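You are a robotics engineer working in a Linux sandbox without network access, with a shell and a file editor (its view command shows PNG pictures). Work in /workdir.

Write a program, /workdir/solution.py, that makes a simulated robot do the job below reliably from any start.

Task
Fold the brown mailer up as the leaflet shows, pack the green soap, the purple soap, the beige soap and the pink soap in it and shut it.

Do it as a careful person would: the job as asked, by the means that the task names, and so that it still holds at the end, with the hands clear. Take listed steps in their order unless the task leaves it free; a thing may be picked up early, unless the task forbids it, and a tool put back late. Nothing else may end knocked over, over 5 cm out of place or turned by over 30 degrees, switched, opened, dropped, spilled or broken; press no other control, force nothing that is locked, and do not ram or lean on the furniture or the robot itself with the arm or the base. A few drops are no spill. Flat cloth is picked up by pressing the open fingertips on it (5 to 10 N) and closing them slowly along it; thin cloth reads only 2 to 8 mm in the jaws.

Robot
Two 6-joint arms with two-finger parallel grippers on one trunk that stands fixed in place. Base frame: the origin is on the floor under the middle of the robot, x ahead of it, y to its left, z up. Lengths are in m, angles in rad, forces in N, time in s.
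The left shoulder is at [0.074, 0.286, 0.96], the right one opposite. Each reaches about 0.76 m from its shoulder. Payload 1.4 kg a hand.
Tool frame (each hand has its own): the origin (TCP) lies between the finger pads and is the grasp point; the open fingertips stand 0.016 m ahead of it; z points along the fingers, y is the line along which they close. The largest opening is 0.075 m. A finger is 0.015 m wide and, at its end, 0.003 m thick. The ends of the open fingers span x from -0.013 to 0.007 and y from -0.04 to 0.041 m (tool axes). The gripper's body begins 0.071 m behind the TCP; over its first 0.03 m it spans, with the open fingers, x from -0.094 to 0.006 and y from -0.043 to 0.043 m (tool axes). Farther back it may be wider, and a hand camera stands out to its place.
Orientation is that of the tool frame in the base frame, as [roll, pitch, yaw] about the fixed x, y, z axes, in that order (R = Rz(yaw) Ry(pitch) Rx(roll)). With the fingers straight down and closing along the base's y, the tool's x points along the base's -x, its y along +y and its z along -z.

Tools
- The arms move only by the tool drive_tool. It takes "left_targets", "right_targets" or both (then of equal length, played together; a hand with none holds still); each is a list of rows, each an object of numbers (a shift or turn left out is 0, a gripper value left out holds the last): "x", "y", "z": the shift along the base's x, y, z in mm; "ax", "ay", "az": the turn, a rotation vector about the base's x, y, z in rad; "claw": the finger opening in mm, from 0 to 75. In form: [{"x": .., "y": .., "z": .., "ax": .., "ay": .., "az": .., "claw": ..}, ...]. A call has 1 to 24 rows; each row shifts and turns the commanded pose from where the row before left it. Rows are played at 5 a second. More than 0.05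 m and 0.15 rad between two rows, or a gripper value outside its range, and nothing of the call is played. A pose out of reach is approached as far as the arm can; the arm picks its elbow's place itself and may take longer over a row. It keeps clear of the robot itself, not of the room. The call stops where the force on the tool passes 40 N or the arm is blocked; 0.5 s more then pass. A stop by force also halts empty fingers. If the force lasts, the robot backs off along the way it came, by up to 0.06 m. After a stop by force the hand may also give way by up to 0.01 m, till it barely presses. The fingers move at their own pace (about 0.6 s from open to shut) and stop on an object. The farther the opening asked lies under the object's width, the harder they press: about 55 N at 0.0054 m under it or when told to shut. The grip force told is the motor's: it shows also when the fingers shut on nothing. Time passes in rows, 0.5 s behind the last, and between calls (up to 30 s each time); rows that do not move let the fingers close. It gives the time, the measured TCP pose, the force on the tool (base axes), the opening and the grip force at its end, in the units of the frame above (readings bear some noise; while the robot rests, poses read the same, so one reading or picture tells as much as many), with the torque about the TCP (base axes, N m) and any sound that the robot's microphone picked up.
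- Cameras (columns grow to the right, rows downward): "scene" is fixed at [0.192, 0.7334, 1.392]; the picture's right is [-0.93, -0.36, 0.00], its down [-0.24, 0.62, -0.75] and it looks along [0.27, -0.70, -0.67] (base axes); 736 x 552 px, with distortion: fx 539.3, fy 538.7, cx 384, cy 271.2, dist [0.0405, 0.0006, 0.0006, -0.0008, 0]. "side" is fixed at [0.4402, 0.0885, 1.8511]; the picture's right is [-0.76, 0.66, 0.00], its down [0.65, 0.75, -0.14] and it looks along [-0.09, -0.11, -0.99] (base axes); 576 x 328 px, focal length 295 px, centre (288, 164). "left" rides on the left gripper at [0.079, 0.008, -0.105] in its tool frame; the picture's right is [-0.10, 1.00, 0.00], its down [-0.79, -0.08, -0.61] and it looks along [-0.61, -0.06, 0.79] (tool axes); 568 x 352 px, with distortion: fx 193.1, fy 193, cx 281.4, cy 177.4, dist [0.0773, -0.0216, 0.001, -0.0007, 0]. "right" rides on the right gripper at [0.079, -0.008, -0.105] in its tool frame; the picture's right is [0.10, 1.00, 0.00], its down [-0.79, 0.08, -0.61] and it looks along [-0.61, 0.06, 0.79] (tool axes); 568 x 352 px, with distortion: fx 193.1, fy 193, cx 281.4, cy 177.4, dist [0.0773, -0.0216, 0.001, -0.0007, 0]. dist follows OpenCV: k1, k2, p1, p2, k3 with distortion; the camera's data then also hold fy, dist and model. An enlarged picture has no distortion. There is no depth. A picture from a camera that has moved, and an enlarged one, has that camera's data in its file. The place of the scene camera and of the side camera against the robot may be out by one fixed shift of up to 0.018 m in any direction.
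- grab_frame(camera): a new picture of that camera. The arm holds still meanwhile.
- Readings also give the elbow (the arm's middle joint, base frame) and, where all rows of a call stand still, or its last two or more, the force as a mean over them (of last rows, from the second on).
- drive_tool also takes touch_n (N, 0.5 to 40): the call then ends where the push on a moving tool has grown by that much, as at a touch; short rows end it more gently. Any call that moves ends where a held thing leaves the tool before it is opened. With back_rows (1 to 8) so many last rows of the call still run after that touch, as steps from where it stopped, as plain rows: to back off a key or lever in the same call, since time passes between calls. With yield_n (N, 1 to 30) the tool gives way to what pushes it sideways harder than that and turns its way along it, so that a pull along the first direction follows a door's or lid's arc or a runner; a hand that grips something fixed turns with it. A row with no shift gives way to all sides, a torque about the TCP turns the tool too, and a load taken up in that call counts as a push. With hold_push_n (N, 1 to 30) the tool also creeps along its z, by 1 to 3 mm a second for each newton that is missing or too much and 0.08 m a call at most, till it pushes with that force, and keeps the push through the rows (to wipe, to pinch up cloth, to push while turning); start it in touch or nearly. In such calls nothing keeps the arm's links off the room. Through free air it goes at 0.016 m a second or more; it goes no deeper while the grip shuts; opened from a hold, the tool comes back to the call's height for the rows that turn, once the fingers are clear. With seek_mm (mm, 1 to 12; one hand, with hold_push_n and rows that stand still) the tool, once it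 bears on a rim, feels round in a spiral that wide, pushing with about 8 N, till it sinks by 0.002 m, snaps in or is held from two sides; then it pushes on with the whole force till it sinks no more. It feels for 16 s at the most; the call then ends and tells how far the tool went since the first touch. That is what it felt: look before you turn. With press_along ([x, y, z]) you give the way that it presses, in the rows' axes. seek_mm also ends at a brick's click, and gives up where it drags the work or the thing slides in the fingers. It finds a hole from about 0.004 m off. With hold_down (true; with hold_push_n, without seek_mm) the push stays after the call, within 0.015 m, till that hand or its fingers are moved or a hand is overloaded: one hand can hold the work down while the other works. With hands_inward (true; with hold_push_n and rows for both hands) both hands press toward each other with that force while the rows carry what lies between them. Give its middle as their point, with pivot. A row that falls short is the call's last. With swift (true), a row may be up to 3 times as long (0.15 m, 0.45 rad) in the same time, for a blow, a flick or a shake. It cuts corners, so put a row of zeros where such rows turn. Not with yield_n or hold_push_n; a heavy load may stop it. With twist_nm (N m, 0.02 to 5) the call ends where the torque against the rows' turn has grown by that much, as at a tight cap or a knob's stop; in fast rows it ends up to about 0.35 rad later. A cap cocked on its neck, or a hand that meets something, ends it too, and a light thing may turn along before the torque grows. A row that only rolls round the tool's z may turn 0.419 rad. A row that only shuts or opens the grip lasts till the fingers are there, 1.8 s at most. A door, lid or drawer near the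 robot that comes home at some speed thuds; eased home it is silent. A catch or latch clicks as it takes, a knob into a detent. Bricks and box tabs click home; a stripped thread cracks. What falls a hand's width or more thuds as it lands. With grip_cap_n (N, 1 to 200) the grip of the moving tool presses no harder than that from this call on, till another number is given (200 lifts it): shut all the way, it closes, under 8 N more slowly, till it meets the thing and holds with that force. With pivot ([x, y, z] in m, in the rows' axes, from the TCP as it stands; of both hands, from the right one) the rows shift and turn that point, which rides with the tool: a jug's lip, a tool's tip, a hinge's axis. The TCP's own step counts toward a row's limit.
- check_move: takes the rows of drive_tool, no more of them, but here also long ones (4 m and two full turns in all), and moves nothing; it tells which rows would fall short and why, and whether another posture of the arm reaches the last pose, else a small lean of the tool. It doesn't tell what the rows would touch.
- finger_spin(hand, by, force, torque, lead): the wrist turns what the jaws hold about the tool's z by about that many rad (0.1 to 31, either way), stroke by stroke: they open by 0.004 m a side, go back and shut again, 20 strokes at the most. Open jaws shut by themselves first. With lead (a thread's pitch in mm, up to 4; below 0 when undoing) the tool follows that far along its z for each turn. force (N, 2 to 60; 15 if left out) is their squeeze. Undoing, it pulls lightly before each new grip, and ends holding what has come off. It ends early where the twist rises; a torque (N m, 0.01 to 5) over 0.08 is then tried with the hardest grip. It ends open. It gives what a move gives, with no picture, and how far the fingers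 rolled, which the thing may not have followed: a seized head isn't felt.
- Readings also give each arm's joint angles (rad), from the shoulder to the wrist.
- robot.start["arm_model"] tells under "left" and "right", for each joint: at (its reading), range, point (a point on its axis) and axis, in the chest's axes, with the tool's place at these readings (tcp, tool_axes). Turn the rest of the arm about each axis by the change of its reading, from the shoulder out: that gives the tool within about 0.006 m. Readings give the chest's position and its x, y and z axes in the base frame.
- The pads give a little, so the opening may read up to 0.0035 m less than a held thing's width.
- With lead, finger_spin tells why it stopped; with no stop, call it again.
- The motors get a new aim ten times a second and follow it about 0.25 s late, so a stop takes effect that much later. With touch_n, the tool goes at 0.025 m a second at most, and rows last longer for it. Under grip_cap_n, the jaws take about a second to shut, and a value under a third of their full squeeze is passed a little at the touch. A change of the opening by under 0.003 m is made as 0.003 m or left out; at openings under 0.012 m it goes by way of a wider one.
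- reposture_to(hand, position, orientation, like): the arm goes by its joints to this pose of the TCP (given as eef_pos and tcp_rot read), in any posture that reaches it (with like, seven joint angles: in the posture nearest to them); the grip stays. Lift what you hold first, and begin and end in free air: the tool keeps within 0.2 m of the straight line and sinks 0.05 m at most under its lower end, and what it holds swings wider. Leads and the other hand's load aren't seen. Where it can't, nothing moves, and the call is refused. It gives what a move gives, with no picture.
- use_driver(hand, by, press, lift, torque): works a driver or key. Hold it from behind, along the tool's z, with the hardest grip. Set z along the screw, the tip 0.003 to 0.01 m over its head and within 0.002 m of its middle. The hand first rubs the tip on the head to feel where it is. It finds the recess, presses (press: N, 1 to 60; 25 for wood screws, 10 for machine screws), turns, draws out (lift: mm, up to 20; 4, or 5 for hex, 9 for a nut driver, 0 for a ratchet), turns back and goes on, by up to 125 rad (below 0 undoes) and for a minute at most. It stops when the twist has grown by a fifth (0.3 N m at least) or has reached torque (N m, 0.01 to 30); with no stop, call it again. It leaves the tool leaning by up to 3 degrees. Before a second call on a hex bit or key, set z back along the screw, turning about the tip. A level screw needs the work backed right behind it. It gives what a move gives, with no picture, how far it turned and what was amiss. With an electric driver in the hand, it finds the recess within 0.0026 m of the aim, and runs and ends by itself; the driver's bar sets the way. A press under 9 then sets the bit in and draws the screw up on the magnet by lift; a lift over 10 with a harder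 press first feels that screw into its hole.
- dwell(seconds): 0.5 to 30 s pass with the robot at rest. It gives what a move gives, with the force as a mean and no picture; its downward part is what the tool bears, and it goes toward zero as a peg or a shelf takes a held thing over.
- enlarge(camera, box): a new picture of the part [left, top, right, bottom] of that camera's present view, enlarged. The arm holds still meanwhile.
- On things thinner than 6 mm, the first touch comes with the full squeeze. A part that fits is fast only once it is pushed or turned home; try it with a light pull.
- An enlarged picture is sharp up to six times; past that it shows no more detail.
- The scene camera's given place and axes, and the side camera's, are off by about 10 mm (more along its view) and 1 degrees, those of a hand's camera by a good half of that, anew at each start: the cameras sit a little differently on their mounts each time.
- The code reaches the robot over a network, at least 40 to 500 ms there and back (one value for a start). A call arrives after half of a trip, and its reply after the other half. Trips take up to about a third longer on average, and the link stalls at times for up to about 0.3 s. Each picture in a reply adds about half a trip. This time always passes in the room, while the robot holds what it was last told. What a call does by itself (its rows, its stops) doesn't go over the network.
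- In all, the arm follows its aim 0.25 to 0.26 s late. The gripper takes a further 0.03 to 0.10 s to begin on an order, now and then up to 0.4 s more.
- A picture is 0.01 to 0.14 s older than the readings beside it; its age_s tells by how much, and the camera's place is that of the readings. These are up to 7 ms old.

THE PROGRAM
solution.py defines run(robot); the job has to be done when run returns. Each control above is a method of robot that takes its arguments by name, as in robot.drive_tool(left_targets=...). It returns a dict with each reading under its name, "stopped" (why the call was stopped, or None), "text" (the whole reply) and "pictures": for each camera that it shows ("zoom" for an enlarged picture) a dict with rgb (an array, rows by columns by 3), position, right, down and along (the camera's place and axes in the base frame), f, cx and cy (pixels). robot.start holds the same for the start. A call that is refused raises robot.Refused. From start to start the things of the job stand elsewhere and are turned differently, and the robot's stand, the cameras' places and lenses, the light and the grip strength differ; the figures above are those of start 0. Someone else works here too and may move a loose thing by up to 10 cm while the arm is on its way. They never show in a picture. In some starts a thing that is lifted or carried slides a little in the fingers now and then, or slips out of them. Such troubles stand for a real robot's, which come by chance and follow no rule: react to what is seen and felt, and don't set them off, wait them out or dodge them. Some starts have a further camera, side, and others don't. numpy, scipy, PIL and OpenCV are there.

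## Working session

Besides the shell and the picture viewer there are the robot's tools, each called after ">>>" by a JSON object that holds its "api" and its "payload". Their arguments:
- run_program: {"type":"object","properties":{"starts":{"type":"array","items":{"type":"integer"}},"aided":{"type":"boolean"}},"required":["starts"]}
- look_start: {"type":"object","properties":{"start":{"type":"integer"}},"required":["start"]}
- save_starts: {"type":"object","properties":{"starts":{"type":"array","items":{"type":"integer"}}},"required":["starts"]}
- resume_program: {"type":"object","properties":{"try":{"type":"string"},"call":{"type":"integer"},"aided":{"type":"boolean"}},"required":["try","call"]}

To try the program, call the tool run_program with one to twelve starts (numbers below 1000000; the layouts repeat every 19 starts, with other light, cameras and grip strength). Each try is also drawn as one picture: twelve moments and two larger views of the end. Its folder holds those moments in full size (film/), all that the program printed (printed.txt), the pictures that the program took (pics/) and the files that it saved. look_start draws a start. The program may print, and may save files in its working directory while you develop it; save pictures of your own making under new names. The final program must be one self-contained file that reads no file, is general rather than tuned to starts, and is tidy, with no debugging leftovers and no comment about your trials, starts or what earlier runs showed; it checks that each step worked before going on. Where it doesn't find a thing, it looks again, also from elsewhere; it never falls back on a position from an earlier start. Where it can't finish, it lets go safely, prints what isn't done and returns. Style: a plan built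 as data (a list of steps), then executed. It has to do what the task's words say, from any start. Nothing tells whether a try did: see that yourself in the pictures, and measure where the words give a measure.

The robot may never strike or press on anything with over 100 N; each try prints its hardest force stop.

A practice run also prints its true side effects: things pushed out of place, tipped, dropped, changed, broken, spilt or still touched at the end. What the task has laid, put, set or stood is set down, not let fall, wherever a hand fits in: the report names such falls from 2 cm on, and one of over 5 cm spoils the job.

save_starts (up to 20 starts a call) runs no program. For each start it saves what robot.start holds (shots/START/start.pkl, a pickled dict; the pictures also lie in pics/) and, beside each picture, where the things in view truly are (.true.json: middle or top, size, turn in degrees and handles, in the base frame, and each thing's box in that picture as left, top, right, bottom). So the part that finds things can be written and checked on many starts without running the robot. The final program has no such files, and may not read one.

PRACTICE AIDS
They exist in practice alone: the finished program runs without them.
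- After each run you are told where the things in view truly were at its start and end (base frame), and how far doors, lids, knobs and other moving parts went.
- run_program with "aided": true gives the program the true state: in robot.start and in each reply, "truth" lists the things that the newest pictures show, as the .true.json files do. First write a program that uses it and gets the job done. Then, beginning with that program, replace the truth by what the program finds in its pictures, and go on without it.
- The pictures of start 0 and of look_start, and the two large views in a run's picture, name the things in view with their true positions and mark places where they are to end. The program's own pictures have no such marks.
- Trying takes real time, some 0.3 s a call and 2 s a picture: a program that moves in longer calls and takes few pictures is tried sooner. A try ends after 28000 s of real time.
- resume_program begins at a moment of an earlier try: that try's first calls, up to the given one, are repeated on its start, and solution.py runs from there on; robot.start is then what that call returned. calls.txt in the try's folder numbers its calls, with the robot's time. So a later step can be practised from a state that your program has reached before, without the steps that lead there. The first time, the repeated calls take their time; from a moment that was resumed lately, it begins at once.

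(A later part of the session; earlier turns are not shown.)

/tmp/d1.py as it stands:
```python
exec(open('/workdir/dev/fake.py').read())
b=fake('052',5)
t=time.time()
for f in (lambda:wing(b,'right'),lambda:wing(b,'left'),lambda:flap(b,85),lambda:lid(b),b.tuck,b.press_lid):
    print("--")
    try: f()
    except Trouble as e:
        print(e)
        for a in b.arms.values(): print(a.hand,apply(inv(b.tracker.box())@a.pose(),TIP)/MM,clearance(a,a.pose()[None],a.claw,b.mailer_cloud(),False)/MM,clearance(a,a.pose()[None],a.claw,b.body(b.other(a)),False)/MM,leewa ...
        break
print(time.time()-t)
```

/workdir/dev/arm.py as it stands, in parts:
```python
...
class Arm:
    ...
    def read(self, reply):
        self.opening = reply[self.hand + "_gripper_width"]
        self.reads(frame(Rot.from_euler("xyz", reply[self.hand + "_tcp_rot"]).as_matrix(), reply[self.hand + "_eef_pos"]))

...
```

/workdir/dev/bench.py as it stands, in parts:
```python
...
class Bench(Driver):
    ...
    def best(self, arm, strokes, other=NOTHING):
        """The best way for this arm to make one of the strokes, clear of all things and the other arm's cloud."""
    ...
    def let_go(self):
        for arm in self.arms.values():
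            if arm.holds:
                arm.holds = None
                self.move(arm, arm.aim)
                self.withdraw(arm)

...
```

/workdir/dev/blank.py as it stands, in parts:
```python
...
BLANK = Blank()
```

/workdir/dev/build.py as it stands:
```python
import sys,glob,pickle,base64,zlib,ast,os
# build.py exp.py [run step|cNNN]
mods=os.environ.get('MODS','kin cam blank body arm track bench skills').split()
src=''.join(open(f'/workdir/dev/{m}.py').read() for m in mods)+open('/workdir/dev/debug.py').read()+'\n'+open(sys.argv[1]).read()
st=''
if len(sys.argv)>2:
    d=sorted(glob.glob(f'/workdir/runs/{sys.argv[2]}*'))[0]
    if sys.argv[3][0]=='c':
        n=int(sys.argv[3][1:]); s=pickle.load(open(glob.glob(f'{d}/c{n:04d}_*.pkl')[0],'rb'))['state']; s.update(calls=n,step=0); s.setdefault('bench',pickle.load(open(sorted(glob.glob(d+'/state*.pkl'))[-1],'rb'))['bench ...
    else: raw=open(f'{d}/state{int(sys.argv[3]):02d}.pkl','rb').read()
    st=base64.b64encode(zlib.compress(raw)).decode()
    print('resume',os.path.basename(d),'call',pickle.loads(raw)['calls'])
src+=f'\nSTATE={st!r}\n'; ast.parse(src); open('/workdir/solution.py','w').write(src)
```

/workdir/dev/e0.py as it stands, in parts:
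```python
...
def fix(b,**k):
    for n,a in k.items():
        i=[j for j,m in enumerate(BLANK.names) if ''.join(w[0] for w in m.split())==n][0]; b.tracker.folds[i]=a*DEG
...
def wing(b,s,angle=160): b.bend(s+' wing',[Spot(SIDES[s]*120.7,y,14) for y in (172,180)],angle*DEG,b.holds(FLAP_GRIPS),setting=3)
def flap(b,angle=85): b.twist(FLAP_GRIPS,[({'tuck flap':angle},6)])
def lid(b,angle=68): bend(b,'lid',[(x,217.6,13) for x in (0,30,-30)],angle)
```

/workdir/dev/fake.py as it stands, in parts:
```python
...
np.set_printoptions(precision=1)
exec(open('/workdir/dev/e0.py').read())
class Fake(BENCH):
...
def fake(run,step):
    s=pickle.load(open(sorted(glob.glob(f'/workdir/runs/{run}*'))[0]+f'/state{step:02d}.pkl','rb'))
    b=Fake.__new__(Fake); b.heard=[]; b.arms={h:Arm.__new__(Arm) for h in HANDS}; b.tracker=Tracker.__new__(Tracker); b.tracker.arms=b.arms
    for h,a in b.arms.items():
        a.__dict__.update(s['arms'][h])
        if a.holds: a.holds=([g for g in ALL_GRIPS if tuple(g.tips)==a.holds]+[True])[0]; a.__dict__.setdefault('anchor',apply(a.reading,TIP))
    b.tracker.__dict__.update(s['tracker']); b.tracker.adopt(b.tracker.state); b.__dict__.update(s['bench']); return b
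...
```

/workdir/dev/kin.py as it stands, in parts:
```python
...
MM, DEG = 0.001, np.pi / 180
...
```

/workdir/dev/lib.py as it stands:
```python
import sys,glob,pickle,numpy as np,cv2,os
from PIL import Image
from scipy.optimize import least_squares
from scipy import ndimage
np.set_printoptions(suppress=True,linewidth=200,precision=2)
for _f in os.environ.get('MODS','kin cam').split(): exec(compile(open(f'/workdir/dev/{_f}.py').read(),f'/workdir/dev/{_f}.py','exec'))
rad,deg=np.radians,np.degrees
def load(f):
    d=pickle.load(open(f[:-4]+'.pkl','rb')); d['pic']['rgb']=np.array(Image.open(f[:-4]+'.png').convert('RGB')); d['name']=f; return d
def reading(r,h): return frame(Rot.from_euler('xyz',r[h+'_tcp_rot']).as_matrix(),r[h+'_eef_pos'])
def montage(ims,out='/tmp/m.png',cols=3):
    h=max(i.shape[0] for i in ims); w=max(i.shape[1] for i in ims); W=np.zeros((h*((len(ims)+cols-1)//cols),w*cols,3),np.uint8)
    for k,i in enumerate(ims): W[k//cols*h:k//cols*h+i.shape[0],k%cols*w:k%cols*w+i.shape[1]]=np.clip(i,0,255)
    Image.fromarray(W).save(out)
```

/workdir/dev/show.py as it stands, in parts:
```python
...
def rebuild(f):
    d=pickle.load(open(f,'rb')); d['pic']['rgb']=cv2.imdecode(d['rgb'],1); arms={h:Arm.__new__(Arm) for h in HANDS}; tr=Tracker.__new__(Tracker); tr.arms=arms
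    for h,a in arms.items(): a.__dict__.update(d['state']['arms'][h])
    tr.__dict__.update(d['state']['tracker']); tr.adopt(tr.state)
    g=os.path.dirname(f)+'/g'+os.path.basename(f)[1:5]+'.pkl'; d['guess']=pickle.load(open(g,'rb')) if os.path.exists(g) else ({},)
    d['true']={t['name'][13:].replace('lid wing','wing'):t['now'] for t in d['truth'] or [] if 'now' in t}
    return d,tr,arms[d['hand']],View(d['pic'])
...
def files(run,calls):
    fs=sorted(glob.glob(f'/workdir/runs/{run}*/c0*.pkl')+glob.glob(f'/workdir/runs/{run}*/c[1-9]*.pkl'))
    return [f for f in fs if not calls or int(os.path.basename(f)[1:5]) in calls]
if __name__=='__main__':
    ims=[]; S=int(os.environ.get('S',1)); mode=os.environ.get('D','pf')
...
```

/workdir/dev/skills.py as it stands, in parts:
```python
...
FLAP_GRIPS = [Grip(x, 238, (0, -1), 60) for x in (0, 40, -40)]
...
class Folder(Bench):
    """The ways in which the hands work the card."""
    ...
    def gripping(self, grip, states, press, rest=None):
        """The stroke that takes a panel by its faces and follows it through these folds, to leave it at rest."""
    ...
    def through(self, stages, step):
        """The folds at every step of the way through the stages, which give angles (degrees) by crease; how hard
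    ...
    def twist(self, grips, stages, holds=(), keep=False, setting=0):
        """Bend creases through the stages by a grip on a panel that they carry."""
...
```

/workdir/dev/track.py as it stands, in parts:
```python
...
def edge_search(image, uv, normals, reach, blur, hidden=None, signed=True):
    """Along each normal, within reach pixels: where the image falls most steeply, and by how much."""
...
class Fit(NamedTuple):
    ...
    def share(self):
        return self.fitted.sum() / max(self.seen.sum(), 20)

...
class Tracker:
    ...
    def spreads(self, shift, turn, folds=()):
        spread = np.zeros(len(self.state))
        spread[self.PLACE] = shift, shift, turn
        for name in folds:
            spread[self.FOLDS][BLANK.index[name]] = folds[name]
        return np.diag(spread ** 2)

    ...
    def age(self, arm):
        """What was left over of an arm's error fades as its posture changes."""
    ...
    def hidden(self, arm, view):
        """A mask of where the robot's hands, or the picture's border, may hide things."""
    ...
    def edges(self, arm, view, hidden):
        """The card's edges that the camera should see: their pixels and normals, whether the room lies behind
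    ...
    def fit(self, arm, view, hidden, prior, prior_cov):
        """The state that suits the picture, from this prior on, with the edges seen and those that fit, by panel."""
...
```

```bash
cd /workdir && cat > /tmp/d2.py <<'EOF'
exec(open('/workdir/dev/fake.py').read())
b=fake('052',5)
def tw(b,grips,stages,press=0):
    keys, presses, rest = b.through(stages, 45 * DEG)
    o=''
    for arm in b.arms.values():
        c=b.best(arm,[b.gripping(g, lambda: keys, press, rest) for g in grips]); o+=f' {c.score:.1f}' if c else '  - '
    return o
fix(b,rw=88,lw=88)
for place in ((0.41,0.05,-90),(0.41,0.05,-60),(0.41,0.05,-120),(0.43,0.2,-90),(0.43,0.2,-60),(0.43,0.2,-30),(0.43,0.2,-120),(0.35,0,-90),(0.47,0.1,-90)):
    b.tracker.place[:]=place[0],place[1],place[2]*DEG
    print(place,'|'.join(tw(b,FLAP_GRIPS,[({'tuck flap':top-5,'lid':5},6),({'tuck flap':top2-l,'lid':l},2)],6) for top,top2,l in ((85,85,5),(85,85,40),(85,85,55),(85,85,65),(75,75,40),(75,75,55),(75,75,65),(85,70,55))))
EOF
python3 /tmp/d2.py 2>&1 | tail -30
```

```text
(0.41, 0.05, -90)  2.4 2.6|  -   - |  -   - |  -   - | 1.9 2.4| 1.0 1.2|  -   - | 1.6 1.8
(0.41, 0.05, -60)  3.0  - | 1.8  - |  -   - |  -   - | 2.6  - | 1.6  - |  -   - | 2.4  - 
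(0.41, 0.05, -120)   -  3.0|  -  1.3|  -   - |  -   - |  -  2.2|  -   - |  -   - |  -  2.1
(0.43, 0.2, -90)   -  2.0|  -  2.0|  -  1.7|  -  0.9| 0.8 2.4|  -  2.1|  -  1.7|  -  2.0
(0.43, 0.2, -60)  2.7  - | 2.6  - | 1.9  - | 1.6  - | 2.9  - | 2.4  - | 1.8  - | 2.7  - 
(0.43, 0.2, -30)  3.0  - | 2.9  - | 2.8  - | 2.7  - | 3.0  - | 2.9  - | 2.9  - | 3.0  - 
(0.43, 0.2, -120)   -  2.7|  -  1.8|  -  1.2|  -   - | 1.1 2.1|  -  1.3|  -   - |  -  1.5
(0.35, 0, -90)  1.2 1.2|  -   - |  -   - |  -   - |  -   - |  -   - |  -   - |  -   - 
(0.47, 0.1, -90)  1.9 2.2|  -  2.0|  -   - |  -   - | 2.4 2.4| 1.2 2.3| 0.5 2.2| 1.9 2.2
```

```bash
cd /workdir && python3 - <<'EOF'
p='dev/e0.py'; s=open(p).read()
s=s[:s.index("def flap")]+'''def flap(b,angle=80,lid=55,back=16): b.twist(FLAP_GRIPS,[({'tuck flap':angle,'lid':5},6),({'tuck flap':back,'lid':lid},2)])
'''
open(p,'w').write(s)
EOF
sed -i 's/lambda:flap(b,85),lambda:lid(b),/lambda:flap(b),/' /tmp/d1.py;  python3 /tmp/d1.py 2>&1 | tail -30
```

```text
--
   l s2.9 z[ 5  0 -9] x[9 0 5] at[-40  57 182]
   r s4.0 z[-7  7 -3] x[-1 -5 -9] at[115  72 116]
--
   r s2.7 z[-7  0 -7] x[ 7  0 -7] at[ 40  57 182]
   l s3.9 z[ 7  7 -3] x[ 1 -5 -9] at[-115   72  116]
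--
   r s1.6 z[-5  0 -8] x[ 8  0 -5] at[ 40  57 182]
--
   l s3.7 z[ 6  0 -8] x[-3 -9 -2] at[-20  64  41]
   r s4.2 z[-6  6 -5] x[ 8  2 -6] at[ 20 -14 167]
--
   l s4.2 z[ 5 -2 -8] x[-4 -9  0] at[  0 -30  88]
5.188674688339233
```

```bash
cd /workdir && (cat dev/e0.py; cat <<'EOF'
STEPS=[0]*5+[(lambda b:b.let_go(),),(wing,'right'),(wing,'left'),(flap,),(Folder.tuck,),(Folder.press_lid,),(zoom,'end')]
EOF
) > /tmp/e.py && python3 dev/build.py /tmp/e.py 052 5
```

```text
resume 052_start11 call 547
```

>>> {"api": "resume_program", "payload": {"try": "052_start11", "call": 547, "aided": true}}

```text
start 11: the program ran to its end; ended at 967 s after 101 calls; force stops 0; side effects: none; picture: runs/054_start11/film.png
truly, at the start (base frame, m): brown mailer middle [0.373, 0.154, 0.741], turned -109.0 degrees; green soap middle [0.428, -0.239, 0.754], turned 149.0 degrees; brown mailer inside top [0.377, 0.152, 0.742], turned -109.0 degrees; purple soap middle [0.358, -0.204, 0.754], turned 152.0 degrees; beige soap middle [0.396, -0.303, 0.754], turned 155.0 degrees; pink soap middle [0.326, -0.269, 0.754], turned 158.0 degrees; green soap tray middle [0.377, -0.254, 0.745], turned 154.0 degrees; brown mailer right front ear middle [0.261, 0.077, 0.741], turned to -0.0 degrees (shut 90.0, open 0.0); brown mailer right wall top middle [0.327, 0.019, 0.741], turned to 0.0 degrees (shut 90.0, open 0.0); brown mailer right inner wall middle [0.318, -0.008, 0.741], turned to 0.0 degrees (shut 90.0, open 0.0); brown mailer right outer wall middle [0.337, 0.046, 0.741], turned to -0.0 degrees (shut 90.0, open 0.0); brown mailer right back ear middle [0.415, 0.024, 0.741], turned to 0.0 degrees (shut 90.0, open 0.0); brown mailer front wall middle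 [0.295, 0.18, 0.741], turned to 0.0 degrees (shut 90.0, open 0.0); brown mailer back wall middle [0.451, 0.127, 0.741], turned to -0.0 degrees (shut 90.0, open 0.0); brown mailer right lid wing middle [0.498, 0.009, 0.741], turned to 0.0 degrees (shut 90.0, open 0.0); brown mailer left front ear middle [0.332, 0.283, 0.741], turned to -0.0 degrees (shut 90.0, open 0.0)
truly, at the end (base frame, m): brown mailer middle [0.449, 0.044, 0.741], turned -91.0 degrees; green soap middle [0.428, -0.239, 0.754], turned 149.0 degrees; brown mailer inside top [0.453, 0.044, 0.742], turned -91.0 degrees; purple soap middle [0.358, -0.204, 0.754], turned 152.0 degrees; beige soap middle [0.396, -0.303, 0.754], turned 155.0 degrees; pink soap middle [0.326, -0.269, 0.754], turned 158.0 degrees; brown mailer tuck flap middle [0.428, 0.045, 0.9], turned to 26.3 degrees (shut 90.0, open 0.0); brown mailer right lid wing middle [0.457, -0.029, 0.832], turned to 101.0 degrees (shut 90.0, open 0.0); brown mailer lid middle [0.475, 0.044, 0.841], turned to 30.1 degrees (shut 90.0, open 0.0); brown mailer front wall middle [0.392, 0.045, 0.767], turned to 89.5 degrees (shut 90.0, open 0.0); brown mailer right wall top middle [0.447, -0.04, 0.794], turned to 83.0 degrees (shut 90.0, open 0.0); brown mailer left lid wing middle [0.46, 0.119, 0.832], turned to 98.6 degrees (shut 90.0, open 0.0); brown mailer right front ear middle [0.415, -0.039, 0.766], turned to 89.5 degrees (shut 90.0, open 0.0); brown mailer right inner wall middle [0.447, -0.037, 0.769], turned to 96.1 degrees (shut 90.0, open 0.0); brown mailer right outer wall middle [0.447, -0.043, 0.768], turned to 89.5 degrees (shut 90.0, open 0.0); brown mailer left wall top middle [0.451, 0.129, 0.794], turned to 83.8 degrees (shut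 90.0, open 0.0)
truly, parts that move: brown mailer right front ear turns from 90 (shut) to 0 (open) degrees: -0 at the start, -0 to 89.5 on the way, 89.5 at the end; brown mailer right wall top turns from 90 (shut) to 0 (open) degrees: 0 at the start, 0 to 83 on the way, 83 at the end; brown mailer right inner wall turns from 90 (shut) to 0 (open) degrees: 0 at the start, 0 to 96.2 on the way, 96.1 at the end; brown mailer right outer wall turns from 90 (shut) to 0 (open) degrees: -0 at the start, -0 to 89.5 on the way, 89.5 at the end; brown mailer right back ear turns from 90 (shut) to 0 (open) degrees: 0 at the start, 0 to 89.5 on the way, 89.5 at the end; brown mailer front wall turns from 90 (shut) to 0 (open) degrees: 0 at the start, 0 to 89.5 on the way, 89.5 at the end; brown mailer back wall turns from 90 (shut) to 0 (open) degrees: -0 at the start, -0 to 91.5 on the way, 91.4 at the end; brown mailer right lid wing turns from 90 (shut) to 0 (open) degrees: 0 at the start, 0 to 172 on the way, 101 at the end
  0 -7]
  c592 look r 0.94/77 d2.7 tip[ 69.2  57.4 214.7] F[ 1.  -0.9  1.3] lid=0~8(0) tf=0~0(1) lwtT=81~8(84) liw=95~12 M(399, 57, 741, -91, 0) est[406.3  59.1 -91.4]
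  c598 arrive l s3.9 z[ 7  7 -3] x[ 1 -5 -9]
  c600 look l 0.61/118 d1.5 tip[-123.2   76.3  120.7] F[-1.2 -1.2  1.3] bw=87~1(90) lid=3~1(-0) rwtT=86~5(83) M(399, 57, 742, -92, 0) est[404.4  59.7 -91.7]
  c606 probe 27 miss[-2.1  1.7 -3.2] holder[0.1 0.  0. ] tip[-112.8   50.   113.2] z[ 6.7  6.7 -3.2] w0.0 g44 F[ 3.6 -0.8 -0.3] lwg=0~0(25) M(399, 57, 741, -92, 0) est[404.4  59.7 -91.7]
  c610 probe 53 miss[ 0.6 -0.2  0.7] holder[0.1 0.  0. ] tip[-98.9  36.  117.3] z[ 6.7  6.7 -3. ] w0.0 g44 F[ 4.7  4.1 -1.6] lwg=0~0(52)
  c614 probe 80 miss[-2.6 -2.5 -3.5] holder[0.1 0.  0. ] tip[-83.2  25.4 113.3] z[ 6.8  6.7 -3.2] w0.0 g44 F[ 0.9  0.8 -2.1] lwg=0~0(84)
  c618 probe 107 miss[ 0.9 -5.2  3.6] holder[1.1 0.  0. ] tip[-65.9  28.7 120.1] z[ 6.8  6.7 -3. ] w0.0 g44 F[-1.3  0.1 -0.8] lwg=0~0(116) M(399, 57, 742, -92, 1) est[404.4  59.7 -91.7]
  c622 probe 133 miss[ 4.9 -1.2  4.9] holder[1.9 0.1 0. ] tip[-57.6  39.5 121.4] z[ 6.7  6.8 -2.9] w0.0 g44 F[-1.6 -3.4  2.8] lwg=0~0(142)
  c626 probe 160 miss[12.8  1.5 10.9] holder[14.2 -0.8 -0. ] tip[-53.   64.9 127.4] z[ 6.6  7.  -2.7] w0.0 g44 F[-1.8 -2.7  1.6] lid=3~1(8) tf=0~0(6) lwg=0~0(169) M(402, 58, 753, -93, 12) est[404.4  59.7 -91.7]
  c630 look l 0.58/139 d5.9 tip[-102.9   16.7  123.6] F[-2.5 -3.4  0.9] lid=-1~3(8) rwg=14~4(101) lwg=96~2(99)
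== 8 c630 t936 real166 cpu5 flap
  c633 arrive r s2.2 z[-8 -1 -6] x[ 6 -1 -8]
  c636 look r 0.31/96 d0.2 tip[ 32.7  73.6 204.1] F[-1.9  0.6 -2.3] lid=-1~3(0) tf=0~0(1) M(400, 58, 741, -92, 0) est[407.   63.7 -92.7]
  c644 probe twisted tip[  8.9 -54.2 101.9] z[-7.6  5.6 -3.4] w0.0 g44 F[ 1.3 -0.5 -0.1] bw=86~2(92) lid=-1~3(56) tf=0~0(26) M(442, 45, 777, -91, 41) est[407.   63.7 -92.7]
  c648 look r 0.28/130 d0.2 tip[ 33.9 -27.  172.7] F[-0.9  0.9 -0.9] lid=-1~8(30) M(449, 44, 741, -91, 0) est[407.   63.7 -92.7]
== 9 c648 t966 real197 cpu6 tuck
Traceback (most recent call last):
  File "solution.py", line 1501, in run
    try: step[0](b, *step[1:])
  File "solution.py", line 1385, in tuck
    work, hold = self.plan([self.pushing(Spot(x, 264.6, 19), keys) for x in (0, 20, -20)],
  File "solution.py", line 1010, in plan
    raise Trouble("no hand gets there")
<run_path>.Trouble: no hand gets there
== end c648 t966 real201
```

```bash
cd /workdir && head -c 1700 runs/054_start11/printed.txt; S=1 C=3 D=p python3 dev/show.py 054 550 558 589 592 600 630 636 644 648
```

```text
== 5 c547 t0 real0 cpu0 <lambda>
== 6 c547 t0 real0 cpu0 wing right
  c547 arrive l s2.9 z[ 5  0 -9] x[9 0 5]
  c549 look l 0.70/120 d7.0 tip[-63.1  53.6 219.3] F[0.1 1.7 1.3] fw=86~0(89) bw=90~0(89) rbe=90~0(90) rfe=90~1 row=92~1(90) rwtT=85~5(83) riw=96~11(96) lbe=90~8 lfe=90~8 low=89~1 lwtT=90~14 liw=90~13 M(401, 56, 741, -91, 0) est[406.2  59.6 -91.3]
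  c555 arrive r s4.0 z[-7  7 -3] x[-1 -5 -9]
  c557 look r 0.82/121 d3.0 tip[123.8  74.2 118.9] F[-4.1  4.5 -2.6] tf=0~0(2) lwtT=86~9(84) liw=92~12 M(400, 56, 743, -91, 2) est[407.4  56.8 -90.8]
  c563 probe 27 miss[ 0.4 -3.1 -2.8] holder[-0.2  0.2  0. ] tip[113.8  51.4 114.5] z[-6.7  6.7 -3.2] w0.0 g44 F[-6.8  1.9 -1.6] lid=0~0(-2) rwg=0~0(22) M(400, 56, 741, -91, 0) est[407.4  56.8 -90.8]
  c567 probe 53 miss[-1.5  2.5  0.2] holder[-0.1  0.3  0. ] tip[ 96.2  33.  118.2] z[-6.8  6.7 -3.1] w0.0 g44 F[-2.6  2.2  0.3] rwg=0~0(60)
  c571 probe 80 miss[-2.   4.5  2.9] holder[0.  0.3 0. ] tip[ 80.7  24.9 120.5] z[-6.8  6.7 -3. ] w0.0 g43 F[ 2.2 -1.7  0.8] rwg=0~0(89)
  c575 probe 107 miss[-1.5  6.7  5.3] holder[0.2 0.3 0. ] tip[ 63.7  24.9 122.7] z[-6.9  6.6 -2.9] w0.0 g44 F[-1.   2.1 -2.4] rwg=0~0(118) M(400, 56, 742, -91, 1) est[407.4  56.8 -90.8]
  c579 probe 133 miss[ 2.6  6.3 11.9] holder[ 0.4  0.2 -0. ] tip[ 52.2  35.  129.4] z[-6.9  6.7 -2.7] w0.0 g44 F[ 3.6 -1.9  1. ] rwg=0~0(144)
  c583 probe 160 miss[11.3  0.8 12.8] holder[ 8.4  0.2 -0. ] tip[ 48.8  58.7 130.3] z[-6.7  7.  -2.6] w0.0 g44 F[ 1.7 -0.9 -0.6] lid=0~0(4) tf=0~0(5) rwg=0~0(171) M(401, 55, 749, -90, 8) est[407.4  56.8 -90.8]
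  c587 look r 0.48/150 d0.2 tip[105.1  16.8 123.4] F[ 4.8 -4.4  4.9] rwg=0~8(101)
== 7 c587 t878 real80 cpu3 wing left
  c590 arrive 
```

View /tmp/m.png

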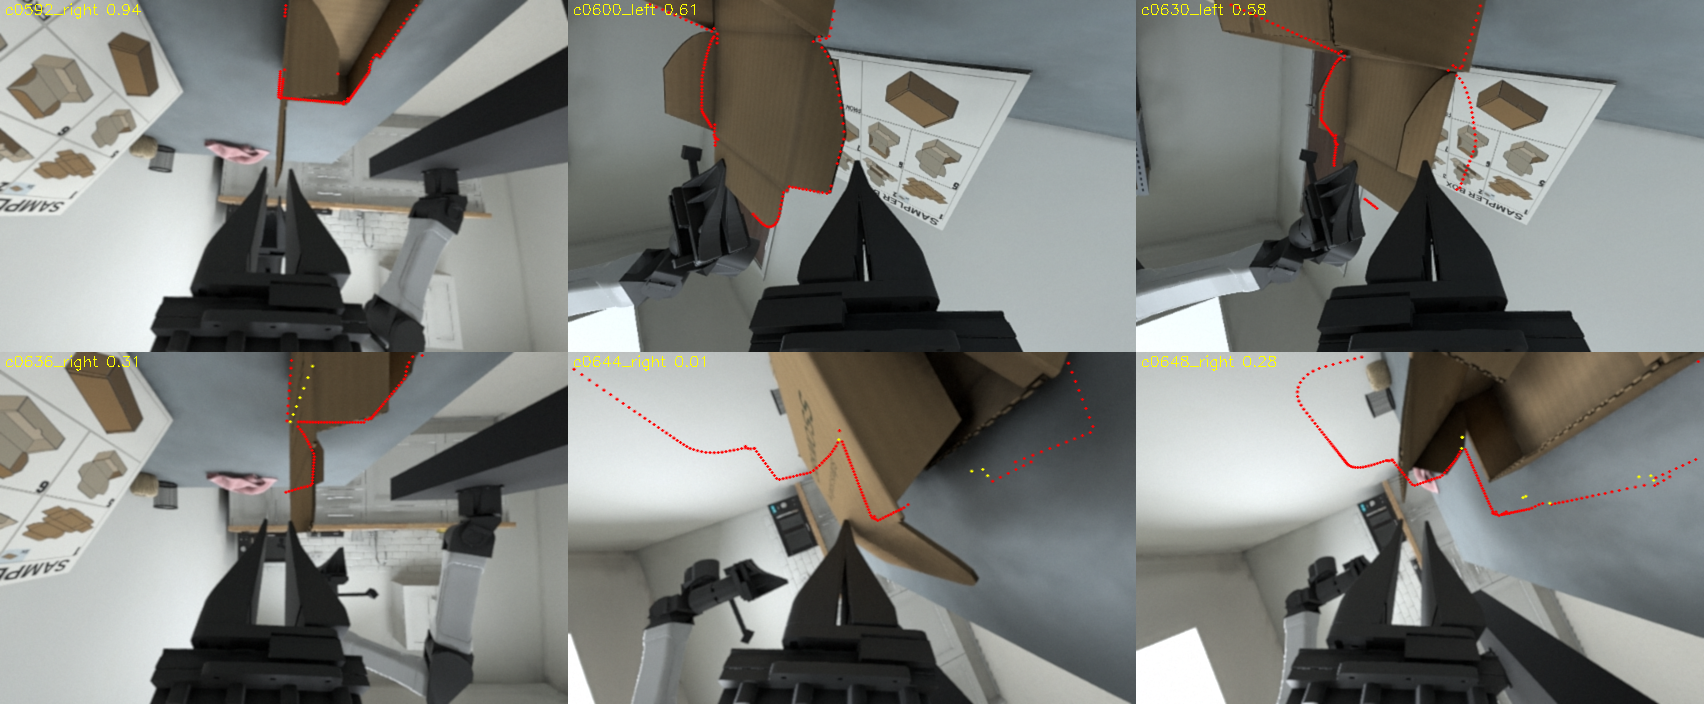

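```bash
cd /workdir && cat > /tmp/s2.py <<'EOF'
import sys; sys.argv=sys.argv[:1]+sys.argv[1:]
exec(open('/workdir/dev/show.py').read().split("if __name__")[0])
ims=[]; S=2
for spec in sys.argv[1:]:
    run,c=spec.split(':'); f=files(run,[int(c)])[0]
    d,tr,arm,v=rebuild(f)
    for n,a in d['true'].items(): tr.folds[BLANK.index[n]]=a*DEG
    tr.age(arm); hid=tr.hidden(arm,v); fit=tr.fit(arm,v,hid,tr.state.copy(),tr.cov+tr.spreads(3*MM,DEG))
    uv,n,free,owner,H=tr.edges(arm,v,hid); off,st=edge_search(v.rgb[...,0]-v.rgb[...,2],uv,n,3+0*uv[:,0],0.85,hid,free)
    im=cv2.resize(d['pic']['rgb'],None,fx=S,fy=S,interpolation=cv2.INTER_CUBIC)
    for p,o,s,fr in zip(uv,off,st,free):
        col=(0,255,0) if s>3 and abs(o)<1.2 else (255,0,0) if s>3 else (0,80,255)
        cv2.circle(im,tuple(np.round((p*S+(S-1)/2)*16).astype(int)),24 if fr else 40,col,-1 if fr else 1,cv2.LINE_AA,4)
    cv2.putText(im,spec+' %.2f'%fit.share(),(4,24),0,0.8,(255,255,0)); ims.append(im[:480,200:1000])
montage(ims,cols=2)
EOF
python3 /tmp/s2.py 054:549 054:587 053:609 053:620 052:510 052:502
```

```text
(no output)
```

View /tmp/m.png

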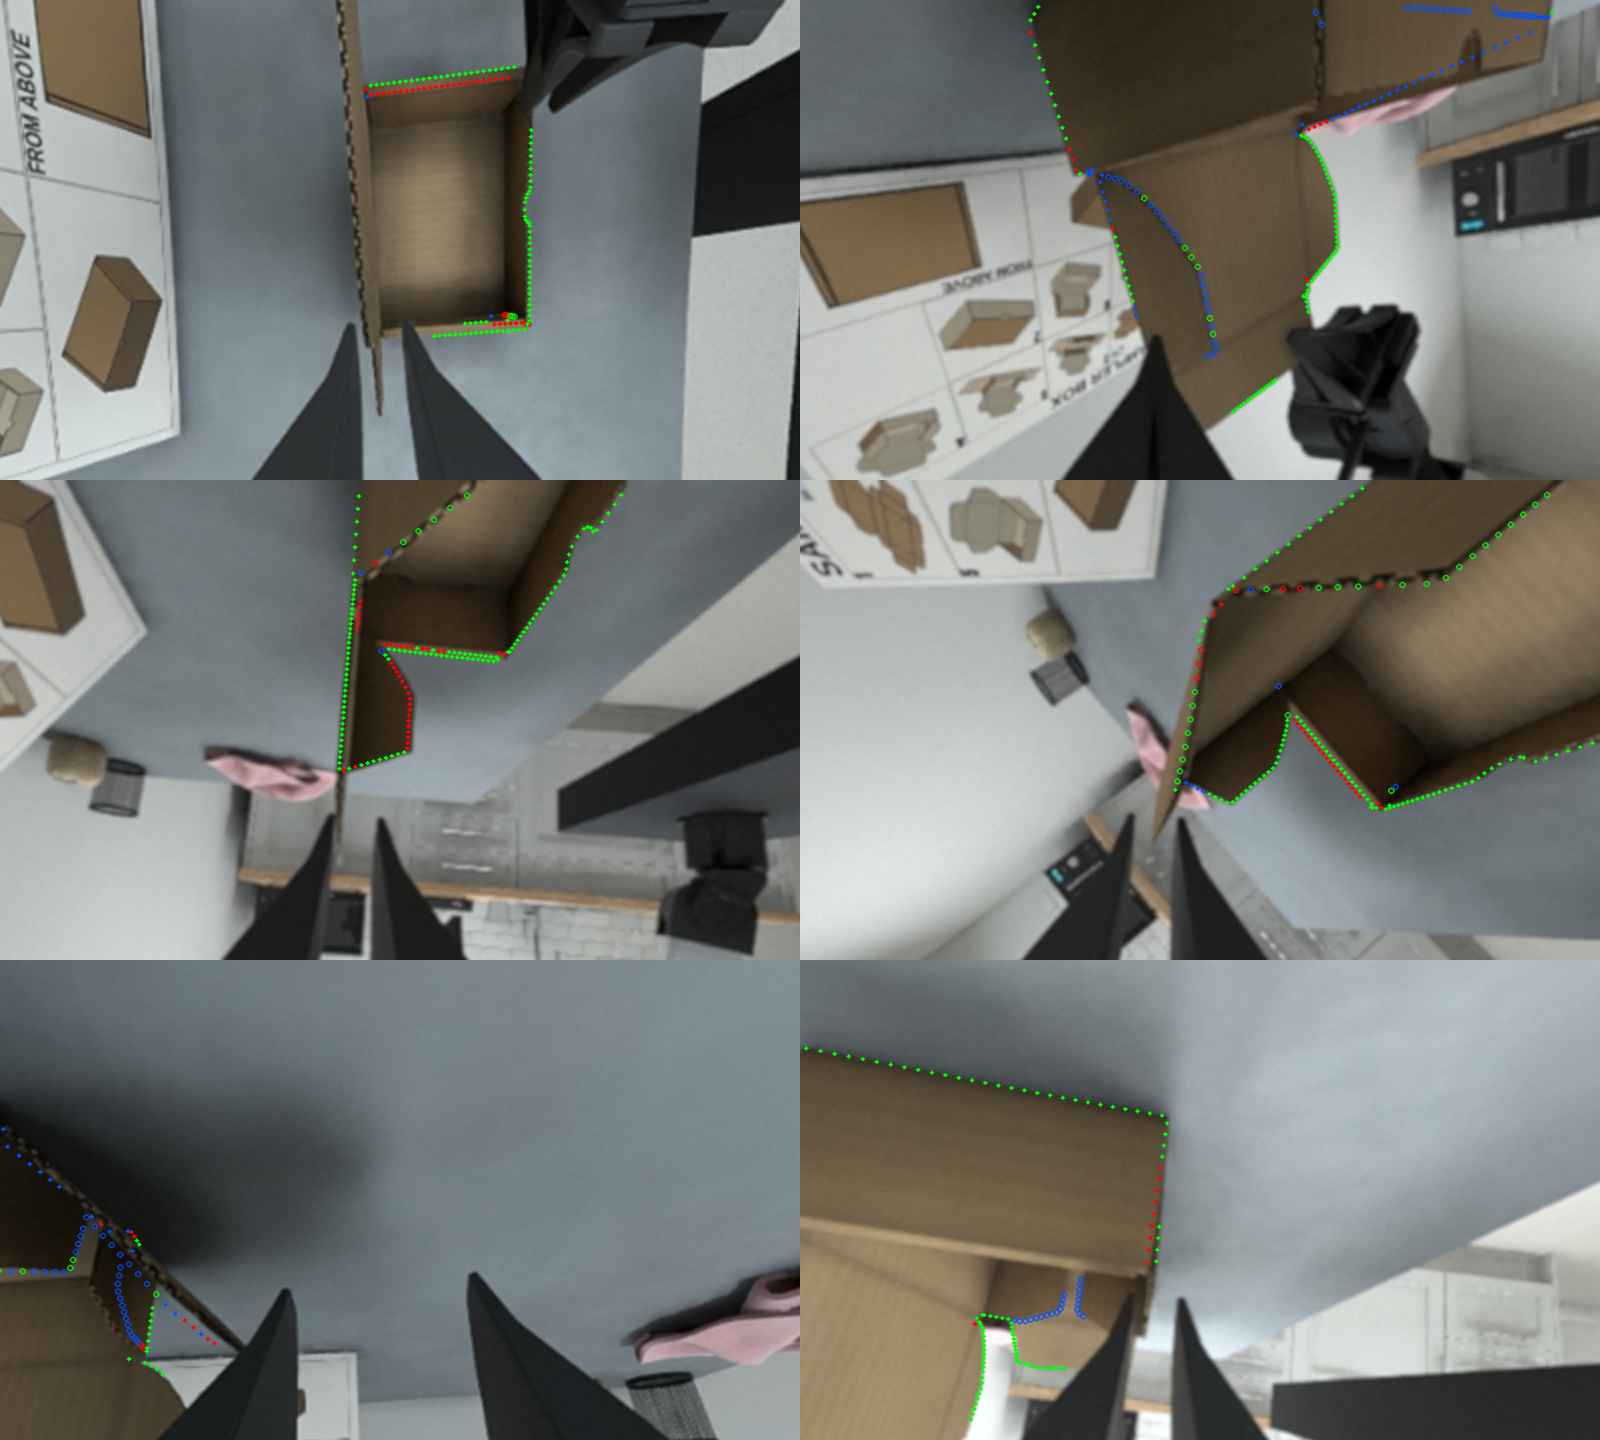

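```bash
cd /workdir && cat > /tmp/c1.py <<'EOF'
import sys; sys.path.insert(0,'/workdir/dev')
from lib import *
ims=[]
def feat(rgb):
    L=np.log(cv2.GaussianBlur(rgb,(0,0),0.8)+8); return L[...,0]-L[...,2], L[...,1]-(L[...,0]+L[...,2])/2
for f in ['shots/15/pics/000_left.png','shots/12/pics/000_left.png','shots/13/pics/000_right.png','shots/1/pics/000_right.png']:
    ims.append(np.array(Image.open(f).convert('RGB')).astype(np.float32))
for f in ['runs/054_start11/c0587_right.pkl','runs/052_start11/c0510_left.pkl']:
    ims.append(cv2.imdecode(pickle.load(open(f,'rb'))['rgb'],1).astype(np.float32))
out=[]
for im in ims:
    a,g=feat(im); c=cv2.applyColorMap(np.clip((a+0.4)/1.6*255,0,255).astype('u1'),cv2.COLORMAP_TURBO)[...,::-1]; d=cv2.applyColorMap(np.clip((g+0.3)/0.6*255,0,255).astype('u1'),cv2.COLORMAP_TURBO)[...,::-1]
    out+=[cv2.resize(np.ascontiguousarray(x),None,fx=0.7,fy=0.7,interpolation=cv2.INTER_AREA) for x in (im,c,d)]
montage(out,cols=3)
EOF
python3 /tmp/c1.py
```

```text
(no output)
```

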